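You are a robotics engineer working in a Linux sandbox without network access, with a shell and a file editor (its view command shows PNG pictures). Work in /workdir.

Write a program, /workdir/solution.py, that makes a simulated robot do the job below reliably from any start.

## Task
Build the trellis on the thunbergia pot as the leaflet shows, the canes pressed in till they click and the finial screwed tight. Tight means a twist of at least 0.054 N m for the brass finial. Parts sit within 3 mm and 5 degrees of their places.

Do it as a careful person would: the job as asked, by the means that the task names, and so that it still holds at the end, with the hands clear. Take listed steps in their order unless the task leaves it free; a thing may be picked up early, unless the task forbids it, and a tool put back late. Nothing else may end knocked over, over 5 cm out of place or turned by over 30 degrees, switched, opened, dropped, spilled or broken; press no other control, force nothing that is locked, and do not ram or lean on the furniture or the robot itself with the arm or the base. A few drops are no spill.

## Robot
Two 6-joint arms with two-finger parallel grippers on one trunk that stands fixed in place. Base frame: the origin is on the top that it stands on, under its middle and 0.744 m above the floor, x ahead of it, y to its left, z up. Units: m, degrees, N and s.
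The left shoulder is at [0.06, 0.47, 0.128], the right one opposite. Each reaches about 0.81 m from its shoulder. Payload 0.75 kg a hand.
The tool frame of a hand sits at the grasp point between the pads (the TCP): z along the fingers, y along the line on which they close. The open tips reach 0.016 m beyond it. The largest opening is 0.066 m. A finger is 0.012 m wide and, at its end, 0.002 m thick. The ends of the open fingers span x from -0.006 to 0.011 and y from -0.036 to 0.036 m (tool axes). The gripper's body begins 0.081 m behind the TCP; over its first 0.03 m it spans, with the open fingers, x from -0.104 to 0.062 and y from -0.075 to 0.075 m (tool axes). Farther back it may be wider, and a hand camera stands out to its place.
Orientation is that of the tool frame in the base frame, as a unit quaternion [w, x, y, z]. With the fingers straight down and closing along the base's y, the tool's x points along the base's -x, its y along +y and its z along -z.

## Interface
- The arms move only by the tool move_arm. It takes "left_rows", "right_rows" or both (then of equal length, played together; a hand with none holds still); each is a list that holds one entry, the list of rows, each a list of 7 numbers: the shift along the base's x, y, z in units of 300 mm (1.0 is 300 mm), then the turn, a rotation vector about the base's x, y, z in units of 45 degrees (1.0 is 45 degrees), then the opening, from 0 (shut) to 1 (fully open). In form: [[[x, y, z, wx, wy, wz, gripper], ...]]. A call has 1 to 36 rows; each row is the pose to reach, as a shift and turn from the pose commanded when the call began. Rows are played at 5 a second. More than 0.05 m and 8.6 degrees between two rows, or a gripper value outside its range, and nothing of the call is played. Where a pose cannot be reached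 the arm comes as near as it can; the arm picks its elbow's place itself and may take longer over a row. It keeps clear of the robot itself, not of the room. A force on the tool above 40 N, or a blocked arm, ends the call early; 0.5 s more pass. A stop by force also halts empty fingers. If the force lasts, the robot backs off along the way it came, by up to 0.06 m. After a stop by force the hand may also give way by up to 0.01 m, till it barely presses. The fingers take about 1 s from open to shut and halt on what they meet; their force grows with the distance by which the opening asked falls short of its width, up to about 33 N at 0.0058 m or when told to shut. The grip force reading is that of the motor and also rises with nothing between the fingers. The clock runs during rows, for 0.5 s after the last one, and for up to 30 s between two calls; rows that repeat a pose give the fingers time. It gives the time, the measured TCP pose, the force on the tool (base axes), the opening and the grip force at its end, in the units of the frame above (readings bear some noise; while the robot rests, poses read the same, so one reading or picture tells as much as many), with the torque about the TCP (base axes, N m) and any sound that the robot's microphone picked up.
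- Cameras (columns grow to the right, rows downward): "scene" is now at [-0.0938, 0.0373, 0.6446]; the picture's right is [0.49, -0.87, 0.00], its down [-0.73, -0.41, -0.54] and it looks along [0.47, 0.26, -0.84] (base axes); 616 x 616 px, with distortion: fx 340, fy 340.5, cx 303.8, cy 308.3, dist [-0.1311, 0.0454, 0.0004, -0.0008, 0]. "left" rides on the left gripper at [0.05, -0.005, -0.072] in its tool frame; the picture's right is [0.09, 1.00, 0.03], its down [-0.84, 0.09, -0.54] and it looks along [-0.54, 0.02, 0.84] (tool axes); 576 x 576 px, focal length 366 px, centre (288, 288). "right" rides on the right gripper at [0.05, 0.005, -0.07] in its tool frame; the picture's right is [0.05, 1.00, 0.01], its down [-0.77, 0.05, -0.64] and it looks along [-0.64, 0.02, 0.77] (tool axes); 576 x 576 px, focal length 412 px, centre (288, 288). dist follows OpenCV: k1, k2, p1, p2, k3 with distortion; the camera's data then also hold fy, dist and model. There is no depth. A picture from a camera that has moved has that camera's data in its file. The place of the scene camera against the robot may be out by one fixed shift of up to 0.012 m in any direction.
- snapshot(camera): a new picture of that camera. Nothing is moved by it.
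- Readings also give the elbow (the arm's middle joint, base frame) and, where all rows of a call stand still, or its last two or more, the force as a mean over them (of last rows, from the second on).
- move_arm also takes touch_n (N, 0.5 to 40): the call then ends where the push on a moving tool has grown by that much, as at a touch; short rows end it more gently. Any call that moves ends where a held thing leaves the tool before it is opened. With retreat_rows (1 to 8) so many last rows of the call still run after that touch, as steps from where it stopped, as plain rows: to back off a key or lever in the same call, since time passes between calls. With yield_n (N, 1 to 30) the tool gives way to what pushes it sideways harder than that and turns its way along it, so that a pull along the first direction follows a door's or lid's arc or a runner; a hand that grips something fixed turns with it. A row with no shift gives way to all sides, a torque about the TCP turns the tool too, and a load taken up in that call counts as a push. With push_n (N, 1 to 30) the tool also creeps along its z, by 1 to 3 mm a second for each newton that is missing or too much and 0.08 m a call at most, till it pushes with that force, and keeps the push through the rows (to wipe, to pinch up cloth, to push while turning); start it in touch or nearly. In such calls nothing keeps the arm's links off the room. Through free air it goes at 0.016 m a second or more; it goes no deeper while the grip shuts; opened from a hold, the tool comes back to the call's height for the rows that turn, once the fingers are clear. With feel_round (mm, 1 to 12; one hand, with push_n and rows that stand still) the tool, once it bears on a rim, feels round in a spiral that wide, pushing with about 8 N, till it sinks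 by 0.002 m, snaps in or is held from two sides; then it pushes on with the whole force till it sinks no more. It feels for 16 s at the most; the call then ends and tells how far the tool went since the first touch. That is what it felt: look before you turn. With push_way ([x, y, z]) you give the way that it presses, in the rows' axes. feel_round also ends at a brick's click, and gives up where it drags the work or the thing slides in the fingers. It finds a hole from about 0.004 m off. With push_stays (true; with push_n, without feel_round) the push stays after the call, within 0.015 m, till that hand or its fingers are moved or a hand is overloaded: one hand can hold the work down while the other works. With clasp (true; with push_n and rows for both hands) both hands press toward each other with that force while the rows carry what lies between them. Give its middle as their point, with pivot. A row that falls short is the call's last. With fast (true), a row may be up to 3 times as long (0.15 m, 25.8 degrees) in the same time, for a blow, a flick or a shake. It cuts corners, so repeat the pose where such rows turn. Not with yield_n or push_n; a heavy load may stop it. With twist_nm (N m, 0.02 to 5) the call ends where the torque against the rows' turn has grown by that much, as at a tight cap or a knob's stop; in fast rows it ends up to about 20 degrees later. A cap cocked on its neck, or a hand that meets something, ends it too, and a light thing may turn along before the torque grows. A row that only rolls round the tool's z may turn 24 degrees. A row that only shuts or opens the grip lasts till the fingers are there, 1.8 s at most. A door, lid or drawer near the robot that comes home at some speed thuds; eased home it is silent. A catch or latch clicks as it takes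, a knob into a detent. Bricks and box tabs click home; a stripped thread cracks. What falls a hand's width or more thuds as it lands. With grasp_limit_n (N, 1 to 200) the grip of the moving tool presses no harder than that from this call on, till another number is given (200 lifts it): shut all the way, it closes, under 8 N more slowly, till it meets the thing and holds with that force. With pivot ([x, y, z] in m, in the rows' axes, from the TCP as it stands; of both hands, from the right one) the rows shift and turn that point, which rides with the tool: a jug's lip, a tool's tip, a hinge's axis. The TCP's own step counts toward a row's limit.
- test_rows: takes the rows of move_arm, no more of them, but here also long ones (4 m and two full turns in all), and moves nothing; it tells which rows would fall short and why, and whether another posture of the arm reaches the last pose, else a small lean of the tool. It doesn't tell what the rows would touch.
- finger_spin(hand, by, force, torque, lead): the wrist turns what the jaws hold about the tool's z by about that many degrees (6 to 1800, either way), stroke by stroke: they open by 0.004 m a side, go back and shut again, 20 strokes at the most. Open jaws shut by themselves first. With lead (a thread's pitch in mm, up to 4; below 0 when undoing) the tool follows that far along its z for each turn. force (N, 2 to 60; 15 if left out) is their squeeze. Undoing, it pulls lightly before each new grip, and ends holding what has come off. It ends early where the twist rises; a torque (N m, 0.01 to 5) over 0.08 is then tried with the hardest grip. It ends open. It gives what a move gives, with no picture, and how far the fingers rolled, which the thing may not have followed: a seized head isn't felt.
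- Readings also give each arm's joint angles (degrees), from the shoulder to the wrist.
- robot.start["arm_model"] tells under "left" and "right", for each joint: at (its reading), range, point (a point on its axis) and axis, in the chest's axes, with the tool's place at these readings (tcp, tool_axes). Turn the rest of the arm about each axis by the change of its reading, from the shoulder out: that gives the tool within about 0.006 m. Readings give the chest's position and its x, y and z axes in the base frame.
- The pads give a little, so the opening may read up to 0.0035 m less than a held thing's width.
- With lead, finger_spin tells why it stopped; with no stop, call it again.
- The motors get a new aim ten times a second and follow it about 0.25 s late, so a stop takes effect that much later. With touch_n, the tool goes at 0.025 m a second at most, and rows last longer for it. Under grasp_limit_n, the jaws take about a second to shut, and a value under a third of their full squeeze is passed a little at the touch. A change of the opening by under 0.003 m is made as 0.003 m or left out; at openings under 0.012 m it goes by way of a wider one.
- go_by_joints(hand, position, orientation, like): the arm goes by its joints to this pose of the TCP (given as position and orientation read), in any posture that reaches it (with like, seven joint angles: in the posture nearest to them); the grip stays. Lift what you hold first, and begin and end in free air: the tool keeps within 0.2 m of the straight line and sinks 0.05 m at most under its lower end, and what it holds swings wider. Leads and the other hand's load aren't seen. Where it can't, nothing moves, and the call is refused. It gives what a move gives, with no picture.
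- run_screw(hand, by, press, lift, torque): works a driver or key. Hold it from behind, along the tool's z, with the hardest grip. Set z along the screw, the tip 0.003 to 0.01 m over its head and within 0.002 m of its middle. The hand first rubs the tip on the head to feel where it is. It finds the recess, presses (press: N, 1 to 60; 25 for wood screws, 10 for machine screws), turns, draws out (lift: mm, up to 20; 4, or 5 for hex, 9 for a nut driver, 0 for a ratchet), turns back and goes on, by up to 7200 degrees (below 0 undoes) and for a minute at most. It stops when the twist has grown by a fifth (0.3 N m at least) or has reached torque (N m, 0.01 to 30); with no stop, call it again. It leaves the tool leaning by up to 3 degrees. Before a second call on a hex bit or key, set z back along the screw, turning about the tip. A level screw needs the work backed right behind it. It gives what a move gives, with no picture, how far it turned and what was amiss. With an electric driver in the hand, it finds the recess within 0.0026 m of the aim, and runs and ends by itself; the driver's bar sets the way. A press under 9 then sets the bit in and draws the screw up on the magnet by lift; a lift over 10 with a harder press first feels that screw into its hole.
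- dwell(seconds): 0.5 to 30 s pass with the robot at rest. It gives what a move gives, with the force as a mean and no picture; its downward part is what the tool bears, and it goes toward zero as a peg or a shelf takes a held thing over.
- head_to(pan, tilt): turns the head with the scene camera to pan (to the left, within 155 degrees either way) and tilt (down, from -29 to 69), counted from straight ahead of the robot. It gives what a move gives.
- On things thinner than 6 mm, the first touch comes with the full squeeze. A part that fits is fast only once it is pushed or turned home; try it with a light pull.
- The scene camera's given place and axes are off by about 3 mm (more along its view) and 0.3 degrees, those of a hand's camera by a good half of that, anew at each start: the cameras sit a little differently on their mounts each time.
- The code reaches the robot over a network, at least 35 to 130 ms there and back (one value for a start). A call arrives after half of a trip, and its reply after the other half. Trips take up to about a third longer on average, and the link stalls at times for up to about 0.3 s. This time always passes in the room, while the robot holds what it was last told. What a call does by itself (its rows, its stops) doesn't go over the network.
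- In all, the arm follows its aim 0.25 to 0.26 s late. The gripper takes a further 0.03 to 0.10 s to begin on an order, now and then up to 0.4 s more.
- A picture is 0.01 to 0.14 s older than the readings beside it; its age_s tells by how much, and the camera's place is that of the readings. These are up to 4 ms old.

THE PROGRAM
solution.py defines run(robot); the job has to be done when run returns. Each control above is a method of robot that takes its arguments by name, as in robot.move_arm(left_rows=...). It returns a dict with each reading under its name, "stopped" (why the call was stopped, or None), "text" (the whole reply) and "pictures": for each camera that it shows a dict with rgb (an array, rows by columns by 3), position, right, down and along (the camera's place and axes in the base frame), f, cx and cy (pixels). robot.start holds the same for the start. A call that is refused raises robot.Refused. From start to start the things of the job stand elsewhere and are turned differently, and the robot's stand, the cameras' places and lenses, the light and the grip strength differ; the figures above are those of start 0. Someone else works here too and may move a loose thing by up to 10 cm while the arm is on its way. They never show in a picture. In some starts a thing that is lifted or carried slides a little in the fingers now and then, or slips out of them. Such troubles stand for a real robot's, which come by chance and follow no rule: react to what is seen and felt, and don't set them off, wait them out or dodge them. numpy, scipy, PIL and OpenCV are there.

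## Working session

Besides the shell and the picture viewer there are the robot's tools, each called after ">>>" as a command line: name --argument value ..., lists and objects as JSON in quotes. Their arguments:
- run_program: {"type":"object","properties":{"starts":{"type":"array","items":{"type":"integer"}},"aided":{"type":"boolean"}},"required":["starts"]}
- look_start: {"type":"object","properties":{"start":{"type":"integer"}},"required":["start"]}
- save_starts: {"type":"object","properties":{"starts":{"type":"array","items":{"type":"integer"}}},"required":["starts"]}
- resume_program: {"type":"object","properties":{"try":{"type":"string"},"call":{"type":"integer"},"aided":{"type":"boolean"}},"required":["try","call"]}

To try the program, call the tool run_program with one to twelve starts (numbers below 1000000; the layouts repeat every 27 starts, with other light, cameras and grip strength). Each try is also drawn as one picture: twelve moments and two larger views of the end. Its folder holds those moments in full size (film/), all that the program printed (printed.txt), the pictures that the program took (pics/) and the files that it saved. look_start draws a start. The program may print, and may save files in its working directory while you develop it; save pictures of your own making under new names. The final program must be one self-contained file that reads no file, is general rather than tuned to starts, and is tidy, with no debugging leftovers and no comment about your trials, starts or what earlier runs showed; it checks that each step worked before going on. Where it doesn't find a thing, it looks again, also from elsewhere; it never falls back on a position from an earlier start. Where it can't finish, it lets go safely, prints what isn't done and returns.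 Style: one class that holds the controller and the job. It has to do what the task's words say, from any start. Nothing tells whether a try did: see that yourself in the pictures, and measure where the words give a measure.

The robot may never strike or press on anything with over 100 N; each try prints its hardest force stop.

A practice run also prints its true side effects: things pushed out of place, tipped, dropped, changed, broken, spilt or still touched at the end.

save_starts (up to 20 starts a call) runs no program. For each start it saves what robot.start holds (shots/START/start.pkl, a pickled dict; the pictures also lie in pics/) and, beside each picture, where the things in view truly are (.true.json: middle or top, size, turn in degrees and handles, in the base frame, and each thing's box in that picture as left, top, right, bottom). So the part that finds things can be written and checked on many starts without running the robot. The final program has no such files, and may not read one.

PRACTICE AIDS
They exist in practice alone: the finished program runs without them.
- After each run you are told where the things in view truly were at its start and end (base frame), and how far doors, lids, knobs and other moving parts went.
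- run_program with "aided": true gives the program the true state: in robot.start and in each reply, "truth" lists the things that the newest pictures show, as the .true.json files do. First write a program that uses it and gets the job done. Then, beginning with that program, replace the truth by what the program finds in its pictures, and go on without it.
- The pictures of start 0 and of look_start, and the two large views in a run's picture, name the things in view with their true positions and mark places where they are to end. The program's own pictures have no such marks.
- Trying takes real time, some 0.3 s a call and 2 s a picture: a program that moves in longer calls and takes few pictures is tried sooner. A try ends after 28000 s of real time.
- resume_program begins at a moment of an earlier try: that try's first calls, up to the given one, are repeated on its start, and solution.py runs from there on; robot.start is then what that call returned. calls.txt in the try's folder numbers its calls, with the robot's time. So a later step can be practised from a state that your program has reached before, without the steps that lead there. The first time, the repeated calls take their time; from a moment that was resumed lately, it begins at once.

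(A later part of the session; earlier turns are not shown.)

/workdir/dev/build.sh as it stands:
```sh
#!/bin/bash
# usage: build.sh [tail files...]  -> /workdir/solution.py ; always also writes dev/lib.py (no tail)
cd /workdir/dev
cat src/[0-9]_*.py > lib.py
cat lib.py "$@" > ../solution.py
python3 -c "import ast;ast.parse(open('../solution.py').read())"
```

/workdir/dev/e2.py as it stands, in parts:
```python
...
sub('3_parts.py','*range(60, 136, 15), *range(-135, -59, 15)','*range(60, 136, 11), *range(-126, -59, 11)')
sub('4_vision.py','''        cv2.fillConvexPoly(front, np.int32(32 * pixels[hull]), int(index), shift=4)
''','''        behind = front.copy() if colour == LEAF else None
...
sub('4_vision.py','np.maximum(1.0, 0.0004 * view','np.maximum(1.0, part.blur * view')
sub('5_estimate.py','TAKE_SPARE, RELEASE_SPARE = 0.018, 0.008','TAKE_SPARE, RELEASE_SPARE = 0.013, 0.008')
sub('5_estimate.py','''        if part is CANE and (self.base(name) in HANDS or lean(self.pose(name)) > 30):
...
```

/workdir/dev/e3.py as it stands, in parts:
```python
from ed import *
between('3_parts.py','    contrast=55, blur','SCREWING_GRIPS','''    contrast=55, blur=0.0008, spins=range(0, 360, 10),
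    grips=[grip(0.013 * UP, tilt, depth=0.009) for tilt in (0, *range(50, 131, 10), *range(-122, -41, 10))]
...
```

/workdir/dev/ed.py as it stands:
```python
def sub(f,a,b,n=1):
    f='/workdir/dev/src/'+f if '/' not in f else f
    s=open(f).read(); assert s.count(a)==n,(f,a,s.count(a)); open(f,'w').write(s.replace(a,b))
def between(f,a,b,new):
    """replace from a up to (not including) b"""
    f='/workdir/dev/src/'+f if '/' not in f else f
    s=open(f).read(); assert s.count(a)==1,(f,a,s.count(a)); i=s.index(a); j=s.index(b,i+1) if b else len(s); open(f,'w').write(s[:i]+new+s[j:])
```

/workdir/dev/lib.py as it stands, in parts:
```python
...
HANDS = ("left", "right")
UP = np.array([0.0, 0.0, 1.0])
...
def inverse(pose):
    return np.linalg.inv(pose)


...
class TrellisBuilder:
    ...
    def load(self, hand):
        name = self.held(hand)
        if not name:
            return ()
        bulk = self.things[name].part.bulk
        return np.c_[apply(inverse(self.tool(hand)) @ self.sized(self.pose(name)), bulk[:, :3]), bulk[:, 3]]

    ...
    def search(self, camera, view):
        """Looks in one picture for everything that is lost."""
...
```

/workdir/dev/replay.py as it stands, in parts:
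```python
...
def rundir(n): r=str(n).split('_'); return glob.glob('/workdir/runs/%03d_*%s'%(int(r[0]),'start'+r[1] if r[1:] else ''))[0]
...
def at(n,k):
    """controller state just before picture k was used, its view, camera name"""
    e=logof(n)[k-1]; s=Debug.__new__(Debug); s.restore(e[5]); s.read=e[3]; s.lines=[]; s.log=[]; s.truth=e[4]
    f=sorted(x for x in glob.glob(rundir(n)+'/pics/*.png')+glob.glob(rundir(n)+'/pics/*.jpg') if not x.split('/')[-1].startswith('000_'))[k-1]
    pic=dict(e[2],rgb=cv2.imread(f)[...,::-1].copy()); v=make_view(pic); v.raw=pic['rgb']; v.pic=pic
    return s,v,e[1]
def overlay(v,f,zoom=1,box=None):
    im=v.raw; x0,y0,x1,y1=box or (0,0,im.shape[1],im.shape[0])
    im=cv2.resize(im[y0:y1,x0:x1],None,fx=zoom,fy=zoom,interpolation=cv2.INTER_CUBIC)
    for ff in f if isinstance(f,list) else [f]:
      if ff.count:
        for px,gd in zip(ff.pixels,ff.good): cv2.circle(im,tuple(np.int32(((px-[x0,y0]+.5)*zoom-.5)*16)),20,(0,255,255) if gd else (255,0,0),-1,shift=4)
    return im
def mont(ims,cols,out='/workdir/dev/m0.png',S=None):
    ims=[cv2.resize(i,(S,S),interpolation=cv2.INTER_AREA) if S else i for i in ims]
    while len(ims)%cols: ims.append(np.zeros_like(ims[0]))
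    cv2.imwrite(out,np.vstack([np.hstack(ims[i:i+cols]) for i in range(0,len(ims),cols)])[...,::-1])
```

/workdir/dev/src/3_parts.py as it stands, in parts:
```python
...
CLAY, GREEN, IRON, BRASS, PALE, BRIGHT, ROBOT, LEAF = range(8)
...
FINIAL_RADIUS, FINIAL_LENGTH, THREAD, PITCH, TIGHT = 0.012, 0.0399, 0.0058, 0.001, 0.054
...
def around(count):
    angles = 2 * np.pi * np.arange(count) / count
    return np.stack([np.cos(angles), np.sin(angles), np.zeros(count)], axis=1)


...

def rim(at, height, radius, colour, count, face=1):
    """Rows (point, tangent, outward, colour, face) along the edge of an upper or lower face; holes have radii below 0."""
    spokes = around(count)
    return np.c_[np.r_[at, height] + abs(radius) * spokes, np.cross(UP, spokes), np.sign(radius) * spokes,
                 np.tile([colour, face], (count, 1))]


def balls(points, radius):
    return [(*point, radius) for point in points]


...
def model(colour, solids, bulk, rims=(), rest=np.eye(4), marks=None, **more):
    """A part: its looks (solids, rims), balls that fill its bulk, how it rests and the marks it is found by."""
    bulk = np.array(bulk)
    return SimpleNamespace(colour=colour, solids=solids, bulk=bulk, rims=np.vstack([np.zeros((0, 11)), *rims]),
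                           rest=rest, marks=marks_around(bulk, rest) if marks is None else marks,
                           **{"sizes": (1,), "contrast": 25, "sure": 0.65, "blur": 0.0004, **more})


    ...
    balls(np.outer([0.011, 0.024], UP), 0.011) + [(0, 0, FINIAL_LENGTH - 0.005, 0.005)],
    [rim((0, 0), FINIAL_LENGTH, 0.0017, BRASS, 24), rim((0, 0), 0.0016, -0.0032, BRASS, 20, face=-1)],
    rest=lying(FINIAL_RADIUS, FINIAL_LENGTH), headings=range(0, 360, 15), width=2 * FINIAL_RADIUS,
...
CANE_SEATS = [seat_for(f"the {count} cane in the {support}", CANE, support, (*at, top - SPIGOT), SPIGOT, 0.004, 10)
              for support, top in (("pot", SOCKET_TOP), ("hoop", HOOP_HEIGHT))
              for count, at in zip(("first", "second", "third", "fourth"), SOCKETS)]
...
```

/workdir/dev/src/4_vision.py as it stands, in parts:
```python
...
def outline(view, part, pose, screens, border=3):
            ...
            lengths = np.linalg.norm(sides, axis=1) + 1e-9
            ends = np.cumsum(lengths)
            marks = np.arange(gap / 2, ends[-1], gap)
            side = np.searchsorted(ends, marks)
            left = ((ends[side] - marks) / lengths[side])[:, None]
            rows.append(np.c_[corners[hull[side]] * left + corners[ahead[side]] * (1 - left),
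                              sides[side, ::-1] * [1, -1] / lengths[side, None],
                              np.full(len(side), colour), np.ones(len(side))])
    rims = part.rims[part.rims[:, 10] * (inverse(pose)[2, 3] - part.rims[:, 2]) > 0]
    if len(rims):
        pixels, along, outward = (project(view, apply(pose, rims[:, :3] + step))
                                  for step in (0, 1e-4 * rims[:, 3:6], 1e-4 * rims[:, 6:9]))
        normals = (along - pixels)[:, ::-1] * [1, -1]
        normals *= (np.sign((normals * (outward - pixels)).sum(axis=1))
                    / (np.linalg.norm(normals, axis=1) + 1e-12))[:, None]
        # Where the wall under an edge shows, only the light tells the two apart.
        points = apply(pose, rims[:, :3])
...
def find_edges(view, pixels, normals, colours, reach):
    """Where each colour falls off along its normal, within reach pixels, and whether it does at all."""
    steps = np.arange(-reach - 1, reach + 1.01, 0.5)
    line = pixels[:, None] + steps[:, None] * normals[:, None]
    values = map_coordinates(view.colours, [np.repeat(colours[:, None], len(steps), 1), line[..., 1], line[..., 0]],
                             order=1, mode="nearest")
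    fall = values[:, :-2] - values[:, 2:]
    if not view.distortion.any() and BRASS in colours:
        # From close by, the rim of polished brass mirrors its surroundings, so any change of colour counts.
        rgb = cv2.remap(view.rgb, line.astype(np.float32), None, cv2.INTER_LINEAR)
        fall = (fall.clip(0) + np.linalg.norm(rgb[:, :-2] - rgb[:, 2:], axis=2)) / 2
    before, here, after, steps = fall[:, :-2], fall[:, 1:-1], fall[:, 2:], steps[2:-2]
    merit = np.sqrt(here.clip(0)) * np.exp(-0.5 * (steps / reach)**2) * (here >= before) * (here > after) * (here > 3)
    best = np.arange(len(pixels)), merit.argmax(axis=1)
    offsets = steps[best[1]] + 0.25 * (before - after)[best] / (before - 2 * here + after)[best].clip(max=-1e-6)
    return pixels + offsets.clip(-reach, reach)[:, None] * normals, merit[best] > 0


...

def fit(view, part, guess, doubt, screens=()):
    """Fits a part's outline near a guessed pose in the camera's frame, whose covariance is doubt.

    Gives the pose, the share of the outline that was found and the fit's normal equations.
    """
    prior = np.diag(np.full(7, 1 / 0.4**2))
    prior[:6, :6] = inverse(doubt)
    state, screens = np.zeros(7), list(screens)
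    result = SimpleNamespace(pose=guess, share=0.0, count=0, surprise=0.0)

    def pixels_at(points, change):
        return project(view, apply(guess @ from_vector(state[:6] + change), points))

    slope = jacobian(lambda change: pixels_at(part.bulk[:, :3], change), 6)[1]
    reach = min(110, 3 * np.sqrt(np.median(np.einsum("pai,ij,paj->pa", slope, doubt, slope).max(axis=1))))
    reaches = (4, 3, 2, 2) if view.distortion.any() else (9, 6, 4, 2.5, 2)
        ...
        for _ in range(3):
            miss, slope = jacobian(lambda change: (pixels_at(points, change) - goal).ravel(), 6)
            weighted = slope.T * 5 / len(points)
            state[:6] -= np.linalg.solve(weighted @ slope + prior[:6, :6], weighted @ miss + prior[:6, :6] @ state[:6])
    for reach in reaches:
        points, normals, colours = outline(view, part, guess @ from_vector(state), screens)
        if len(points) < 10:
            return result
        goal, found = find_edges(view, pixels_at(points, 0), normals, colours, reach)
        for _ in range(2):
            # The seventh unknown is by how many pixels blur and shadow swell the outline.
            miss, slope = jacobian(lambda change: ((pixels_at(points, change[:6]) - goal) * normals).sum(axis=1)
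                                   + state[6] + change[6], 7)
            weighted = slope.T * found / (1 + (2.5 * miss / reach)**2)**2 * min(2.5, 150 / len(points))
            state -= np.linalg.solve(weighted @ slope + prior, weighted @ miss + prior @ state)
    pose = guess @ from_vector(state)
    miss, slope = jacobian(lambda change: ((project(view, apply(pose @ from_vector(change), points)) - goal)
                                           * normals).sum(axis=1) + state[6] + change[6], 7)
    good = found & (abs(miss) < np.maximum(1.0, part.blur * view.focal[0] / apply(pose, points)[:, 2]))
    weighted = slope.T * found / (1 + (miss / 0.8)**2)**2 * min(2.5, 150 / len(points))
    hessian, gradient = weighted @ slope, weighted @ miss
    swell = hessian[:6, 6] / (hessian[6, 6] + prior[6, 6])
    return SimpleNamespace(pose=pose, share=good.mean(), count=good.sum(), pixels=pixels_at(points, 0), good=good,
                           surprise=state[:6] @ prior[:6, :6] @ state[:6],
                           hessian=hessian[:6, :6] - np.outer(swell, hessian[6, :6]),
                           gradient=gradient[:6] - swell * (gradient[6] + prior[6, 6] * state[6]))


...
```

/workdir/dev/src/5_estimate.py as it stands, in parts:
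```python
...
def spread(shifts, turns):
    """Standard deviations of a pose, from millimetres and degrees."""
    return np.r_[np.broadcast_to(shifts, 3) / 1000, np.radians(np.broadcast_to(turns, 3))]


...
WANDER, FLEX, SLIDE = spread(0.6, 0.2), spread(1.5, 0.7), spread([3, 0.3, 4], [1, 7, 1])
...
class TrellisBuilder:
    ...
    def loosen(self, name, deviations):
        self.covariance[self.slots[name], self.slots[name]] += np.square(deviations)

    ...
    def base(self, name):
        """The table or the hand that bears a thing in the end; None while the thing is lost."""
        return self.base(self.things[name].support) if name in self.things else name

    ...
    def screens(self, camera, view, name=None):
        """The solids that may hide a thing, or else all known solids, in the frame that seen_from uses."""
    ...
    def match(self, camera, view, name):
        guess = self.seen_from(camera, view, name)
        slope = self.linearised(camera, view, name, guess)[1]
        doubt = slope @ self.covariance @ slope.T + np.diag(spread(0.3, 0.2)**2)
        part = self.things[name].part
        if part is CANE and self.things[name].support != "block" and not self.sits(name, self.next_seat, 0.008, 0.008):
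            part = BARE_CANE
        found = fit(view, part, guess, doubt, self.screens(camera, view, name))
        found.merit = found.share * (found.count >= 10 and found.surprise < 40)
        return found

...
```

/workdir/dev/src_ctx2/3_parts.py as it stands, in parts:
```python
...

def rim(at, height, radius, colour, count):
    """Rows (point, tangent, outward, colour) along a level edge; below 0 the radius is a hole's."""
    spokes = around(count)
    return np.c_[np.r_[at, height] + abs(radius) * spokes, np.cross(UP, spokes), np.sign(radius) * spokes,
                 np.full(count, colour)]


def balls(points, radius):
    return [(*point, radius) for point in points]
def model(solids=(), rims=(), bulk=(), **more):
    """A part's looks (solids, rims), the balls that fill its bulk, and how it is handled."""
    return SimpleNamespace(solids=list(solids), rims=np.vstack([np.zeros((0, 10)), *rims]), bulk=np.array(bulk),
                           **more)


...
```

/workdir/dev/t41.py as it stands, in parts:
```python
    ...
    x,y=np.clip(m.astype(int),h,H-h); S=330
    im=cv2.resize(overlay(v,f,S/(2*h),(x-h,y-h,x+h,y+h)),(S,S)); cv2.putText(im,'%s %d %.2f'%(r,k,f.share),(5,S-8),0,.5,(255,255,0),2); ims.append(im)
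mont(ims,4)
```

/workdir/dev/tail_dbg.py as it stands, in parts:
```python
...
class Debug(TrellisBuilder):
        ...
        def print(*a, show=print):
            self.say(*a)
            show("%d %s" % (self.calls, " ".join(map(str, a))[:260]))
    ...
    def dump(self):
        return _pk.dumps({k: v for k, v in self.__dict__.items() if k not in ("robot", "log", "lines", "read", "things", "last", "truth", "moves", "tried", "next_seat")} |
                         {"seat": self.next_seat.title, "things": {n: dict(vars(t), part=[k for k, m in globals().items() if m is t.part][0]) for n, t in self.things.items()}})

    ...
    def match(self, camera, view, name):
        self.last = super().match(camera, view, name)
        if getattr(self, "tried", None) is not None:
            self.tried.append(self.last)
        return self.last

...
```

```bash
cd /workdir/dev && python3 - <<'E'
from ed import *
sub('3_parts.py','[rim((0, 0), FINIAL_LENGTH, 0.0017, BRASS, 24), rim((0, 0), 0.0016, -0.0032, BRASS, 20, face=-1)]','[rim((0, 0), FINIAL_LENGTH, 0.0017, BRASS, 24)]')
between('3_parts.py','def rim(','def balls','''def rim(at, height, radius, colour, count):
    """Rows (point, tangent, outward, colour) along the edge of an upper face; below 0 the radius is a hole's."""
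    spokes = around(count)
    return np.c_[np.r_[at, height] + abs(radius) * spokes, np.cross(UP, spokes), np.sign(radius) * spokes,
                 np.full(count, colour)]


''')
sub('3_parts.py','np.zeros((0, 11))','np.zeros((0, 10))')
sub('4_vision.py','part.rims[part.rims[:, 10] * (inverse(pose)[2, 3] - part.rims[:, 2]) > 0]','part.rims[inverse(pose)[2, 3] > part.rims[:, 2]]')
sub('4_vision.py','[:, None] * normals, merit[best] > 0','[:, None] * normals, here[best] * (merit[best] > 0)')
sub('4_vision.py','within reach pixels, and whether it does at all.','within reach pixels, and how steeply.')
sub('4_vision.py','''        goal, found = find_edges(view, pixels_at(points, 0), normals, colours, reach)
''','''        goal, steepness = find_edges(view, pixels_at(points, 0), normals, colours, reach)
        found = steepness > 0
''')
sub('4_vision.py','good=good,','good=good, steepness=steepness, miss=miss,')
sub('4_vision.py','def fit(view, part, guess, doubt, screens=()):','def fit(view, part, guess, doubt, screens, start):')
sub('4_vision.py','state, screens = np.zeros(7), list(screens)','state = np.r_[start, 0.0]')
sub('5_estimate.py','self.screens(camera, view, name))\n        found.merit','self.screens(camera, view, name), np.zeros(6))\n        found.merit')
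E
./build.sh tail_dbg.py; cat > t45.py <<'E'
"""true and false fits -> fits.pkl"""
from replay import *
import re,time
rng=np.random.default_rng(0); out=[]; t0=time.time(); n=0
for r in sys.argv[1:]:
    for m in re.finditer(r'v(\d+) (left|right|scene) (cane \d|\w+) (ok|FAIL) share ([\d.]+)(.*)',open(rundir(r)+'/trace.txt').read()):
        k,name=int(m[1]),m[3]
        if k==0 or rng.random()<.4: continue
        b,v,c=at(r,k)
        if not b.base(name): continue
        held=b.things[name].support in HANDS
        b.loosen(name,SLIDE/2 if held else spread([2,2,1],[1,1,2]))
        e=re.search(r'est-truth \[(.*?)\]',m[6]); right=not e or np.linalg.norm(np.array(e[1].split(),float))<15
        for kind in (0,1):
            if kind:
                if held: continue
                d=rng.normal(size=2); b.state[b.slots[name][:2]]+=d/np.linalg.norm(d)*rng.uniform(.02,.035)
            f=b.match(c,v,name); n+=1
            if f.count: out.append((r,k,c!='scene',name.split()[0],held,kind or not right,m[4],f.good,f.steepness,f.miss,f.surprise))
pickle.dump(out,open('fits.pkl','wb')); print(n,time.time()-t0)
E
python3 t45.py 24_0 25_12 25_20 25_24 25_5; cat > t46.py <<'E'
import pickle,numpy as np
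np.set_printoptions(precision=2,suppress=True,linewidth=200)
F=pickle.load(open('fits.pkl','rb'))
for hand in (1,0):
  for name in ('pot','cane','hoop','crown','finial','block'):
    T=[f for f in F if f[2]==hand and f[3]==name and not f[5] and f[6]=='ok']; X=[f for f in F if f[2]==hand and f[3]==name and f[5] and f[10]<40 and f[7].sum()>=10]
    if not T: continue
    print('hand' if hand else 'scene',name,len(T),len(X),'steep',np.percentile([np.median(f[8][f[7]]) for f in T],[0,5,50]).round(),end=' ')
    for thr in (3,8,14):
        sc=lambda f:(f[7]*(f[8]/thr).clip(max=1)).mean()
        print('|',np.percentile([sc(f) for f in T],[0,5,50]),np.percentile([sc(f) for f in X] or [0],[90,100]),end=' ')
    print()
E
python3 t46.py
```

```text
1230 178.414564371109
hand pot 125 77 steep [25. 28. 50.] | [0.61 0.81 0.94] [0.31 0.85] | [0.59 0.81 0.94] [0.27 0.84] | [0.58 0.79 0.94] [0.25 0.84] 
hand cane 193 47 steep [ 6.  7. 12.] | [0.54 0.67 0.95] [0.46 0.96] | [0.46 0.6  0.89] [0.46 0.85] | [0.34 0.44 0.71] [0.38 0.64] 
hand hoop 79 37 steep [16. 20. 34.] | [0.58 0.67 0.9 ] [0.22 0.71] | [0.55 0.65 0.89] [0.19 0.7 ] | [0.51 0.6  0.87] [0.17 0.68] 
hand crown 41 33 steep [15. 23. 41.] | [0.72 0.8  0.9 ] [0.16 0.18] | [0.69 0.8  0.9 ] [0.13 0.15] | [0.63 0.77 0.89] [0.12 0.13] 
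hand finial 49 33 steep [11. 14. 22.] | [0.62 0.69 0.95] [0.45 0.47] | [0.59 0.64 0.94] [0.41 0.47] | [0.56 0.57 0.91] [0.35 0.47] 
scene pot 31 37 steep [26. 28. 37.] | [0.65 0.75 0.89] [0.32 0.36] | [0.62 0.73 0.88] [0.3  0.34] | [0.58 0.69 0.85] [0.26 0.3 ] 
scene cane 65 17 steep [11. 12. 16.] | [0.94 0.97 1.  ] [0.66 0.93] | [0.94 0.97 1.  ] [0.64 0.91] | [0.81 0.85 0.96] [0.54 0.86] 
scene hoop 8 8 steep [18. 18. 21.] | [0.79 0.81 0.9 ] [0.25 0.25] | [0.78 0.8  0.89] [0.19 0.19] | [0.77 0.78 0.82] [0.15 0.17] 
scene crown 16 19 steep [18. 18. 22.] | [0.92 0.92 0.95] [0.36 0.49] | [0.9  0.9  0.93] [0.31 0.44] | [0.84 0.84 0.89] [0.26 0.38] 
scene finial 18 0 steep [15. 15. 15.] | [0.91 0.95 0.98] [0. 0.] | [0.9  0.95 0.98] [0. 0.] | [0.88 0.89 0.94] [0. 0.] 
scene block 28 21 steep [7. 7. 9.] | [0.89 0.9  0.99] [0.6  0.62] | [0.88 0.89 0.95] [0.58 0.61] | [0.52 0.52 0.62] [0.36 0.4 ] 
```

```bash
cd /workdir/dev && cat > t47.py <<'E'
from replay import *
import re
F=pickle.load(open('fits.pkl','rb'))
T=sorted([f for f in F if f[2] and f[3]=='cane' and not f[5] and f[6]=='ok'],key=lambda f:f[7].mean())[:24:2]
ims=[]
for t in T:
    name=re.search(r'v%03d \w+ (cane \d)'%t[1],open(rundir(t[0])+'/trace.txt').read())[1]
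    b,v,c=at(t[0],t[1]); b.loosen(name,SLIDE/2 if t[4] else spread([2,2,1],[1,1,2])); f=b.match(c,v,name); px=f.pixels
    m=(px.min(0)+px.max(0))/2; H=v.raw.shape[0]; h=min(H//2,int(max(np.ptp(px,axis=0).max()/2+25,40))); x,y=np.clip(m.astype(int),h,H-h); S=300
    im=cv2.resize(overlay(v,f,S/(2*h),(x-h,y-h,x+h,y+h)),(S,S)); cv2.putText(im,'%s %d %.2f'%(t[0],t[1],f.share),(5,S-8),0,.5,(255,255,0),2); ims.append(im)
mont(ims,4)
E
python3 t47.py
```

```text
(no output)
```

View /workdir/dev/m0.png

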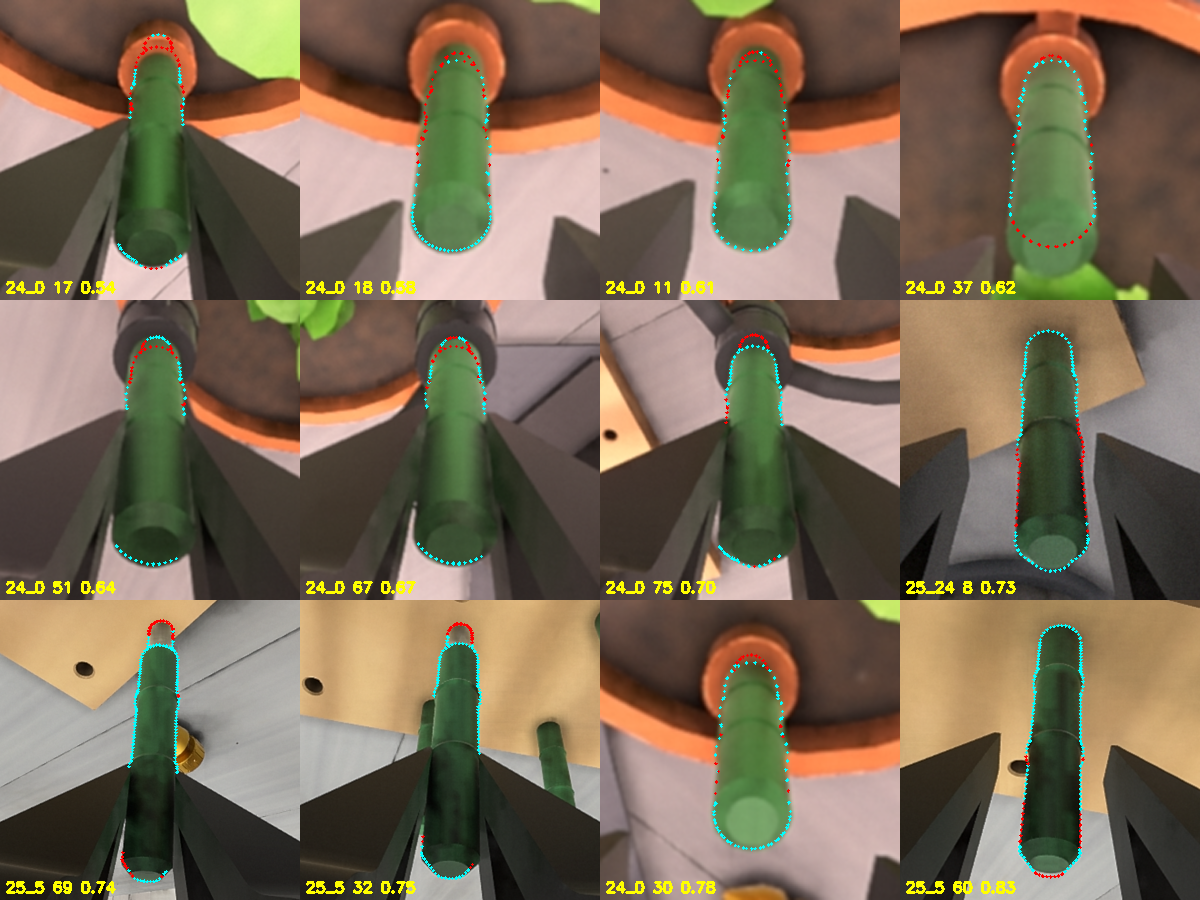

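```bash
cd /workdir/dev && python3 - <<'E'
from ed import *
sub('4_vision.py','if not view.distortion.any() and BRASS in colours:\n        # From close by, the rim of polished brass mirrors its surroundings, so any change of colour counts.','if not view.distortion.any() and np.isin(colours, (BRASS, GREEN)).any():\n        # From close by, the rims of glossy parts mirror their surroundings, so any change of colour counts.')
s=open('t45.py').read()
s=s.replace("if k==0 or rng.random()<.4: continue","if k==0 or not name.startswith('cane') or m[2]=='scene': continue").replace("        held=b","        if r=='24_0' and len(b.clicked)<8: b.next_seat=CANE_SEATS[len(b.clicked)]\n        held=b")
open('t45b.py','w').write(s)
E
python3 t45b.py 24_0 25_12 25_5; python3 t46.py; ./build.sh tail_dbg.py; python3 t45b.py 24_0 25_12 25_5; python3 t46.py; python3 t47.py
```

```text
291 37.80574035644531
hand cane 197 41 steep [ 6.  8. 12.] | [0.58 0.77 0.96] [0.38 0.83] | [0.55 0.68 0.93] [0.36 0.83] | [0.37 0.51 0.76] [0.31 0.81] 
291 39.287837266922
hand cane 197 56 steep [12. 17. 28.] | [0.64 0.9  0.96] [0.52 0.88] | [0.61 0.88 0.96] [0.48 0.88] | [0.59 0.79 0.94] [0.44 0.86] 
```

View /workdir/dev/m0.png

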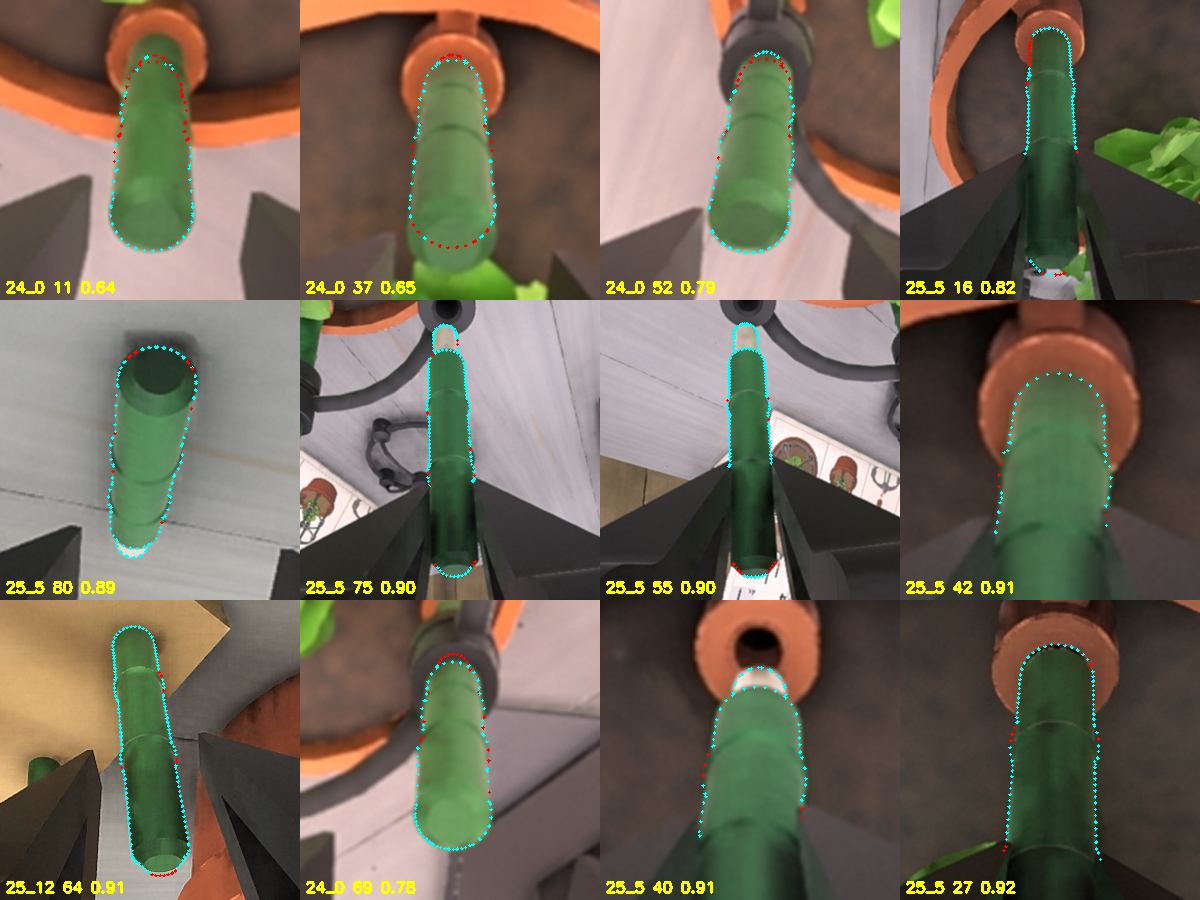

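```bash
cd /workdir/dev && python3 - <<'E'
from ed import *
sub('4_vision.py','if not view.distortion.any() and np.isin(colours, (BRASS, GREEN)).any():','if not view.distortion.any():')
s=open('t45b.py').read().replace("not name.startswith('cane')","name not in ('hoop','crown','pot')")
open('t45c.py','w').write(s)
E
python3 t45c.py 25_12 25_20 25_24; python3 t46.py; ./build.sh tail_dbg.py; python3 t45c.py  25_12 25_20 25_24; python3 t46.py
```

```text
499 83.36549305915833
hand pot 129 77 steep [25. 31. 53.] | [0.61 0.78 0.94] [0.33 1.  ] | [0.59 0.78 0.94] [0.3 1. ] | [0.58 0.78 0.94] [0.28 1.  ] 
hand hoop 76 32 steep [19. 21. 36.] | [0.51 0.67 0.9 ] [0.23 0.32] | [0.46 0.64 0.9 ] [0.19 0.29] | [0.44 0.6  0.88] [0.18 0.26] 
hand crown 41 30 steep [22. 26. 50.] | [0.72 0.84 0.91] [0.21 0.24] | [0.69 0.83 0.9 ] [0.17 0.19] | [0.63 0.83 0.9 ] [0.15 0.16] 
499 86.4828519821167
hand pot 129 86 steep [25. 29. 50.] | [0.58 0.84 0.95] [0.38 1.  ] | [0.57 0.84 0.95] [0.35 1.  ] | [0.57 0.84 0.95] [0.33 1.  ] 
hand hoop 76 31 steep [25. 26. 46.] | [0.53 0.75 0.92] [0.3  0.33] | [0.49 0.75 0.91] [0.26 0.31] | [0.46 0.72 0.9 ] [0.21 0.28] 
hand crown 41 30 steep [29. 33. 66.] | [0.75 0.88 0.94] [0.29 0.34] | [0.73 0.87 0.93] [0.25 0.29] | [0.69 0.86 0.92] [0.21 0.24] 
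```

```bash
cd /workdir/dev && sed -e "s/f\[3\]=='cane'/f[3] in ('pot','hoop')/" -e "s/name=re.search.*/name=t[3]/" -e "s/\[:24:2\]/[:8]/" t47.py > t47b.py && python3 t47b.py
```

```text
(no output)
```

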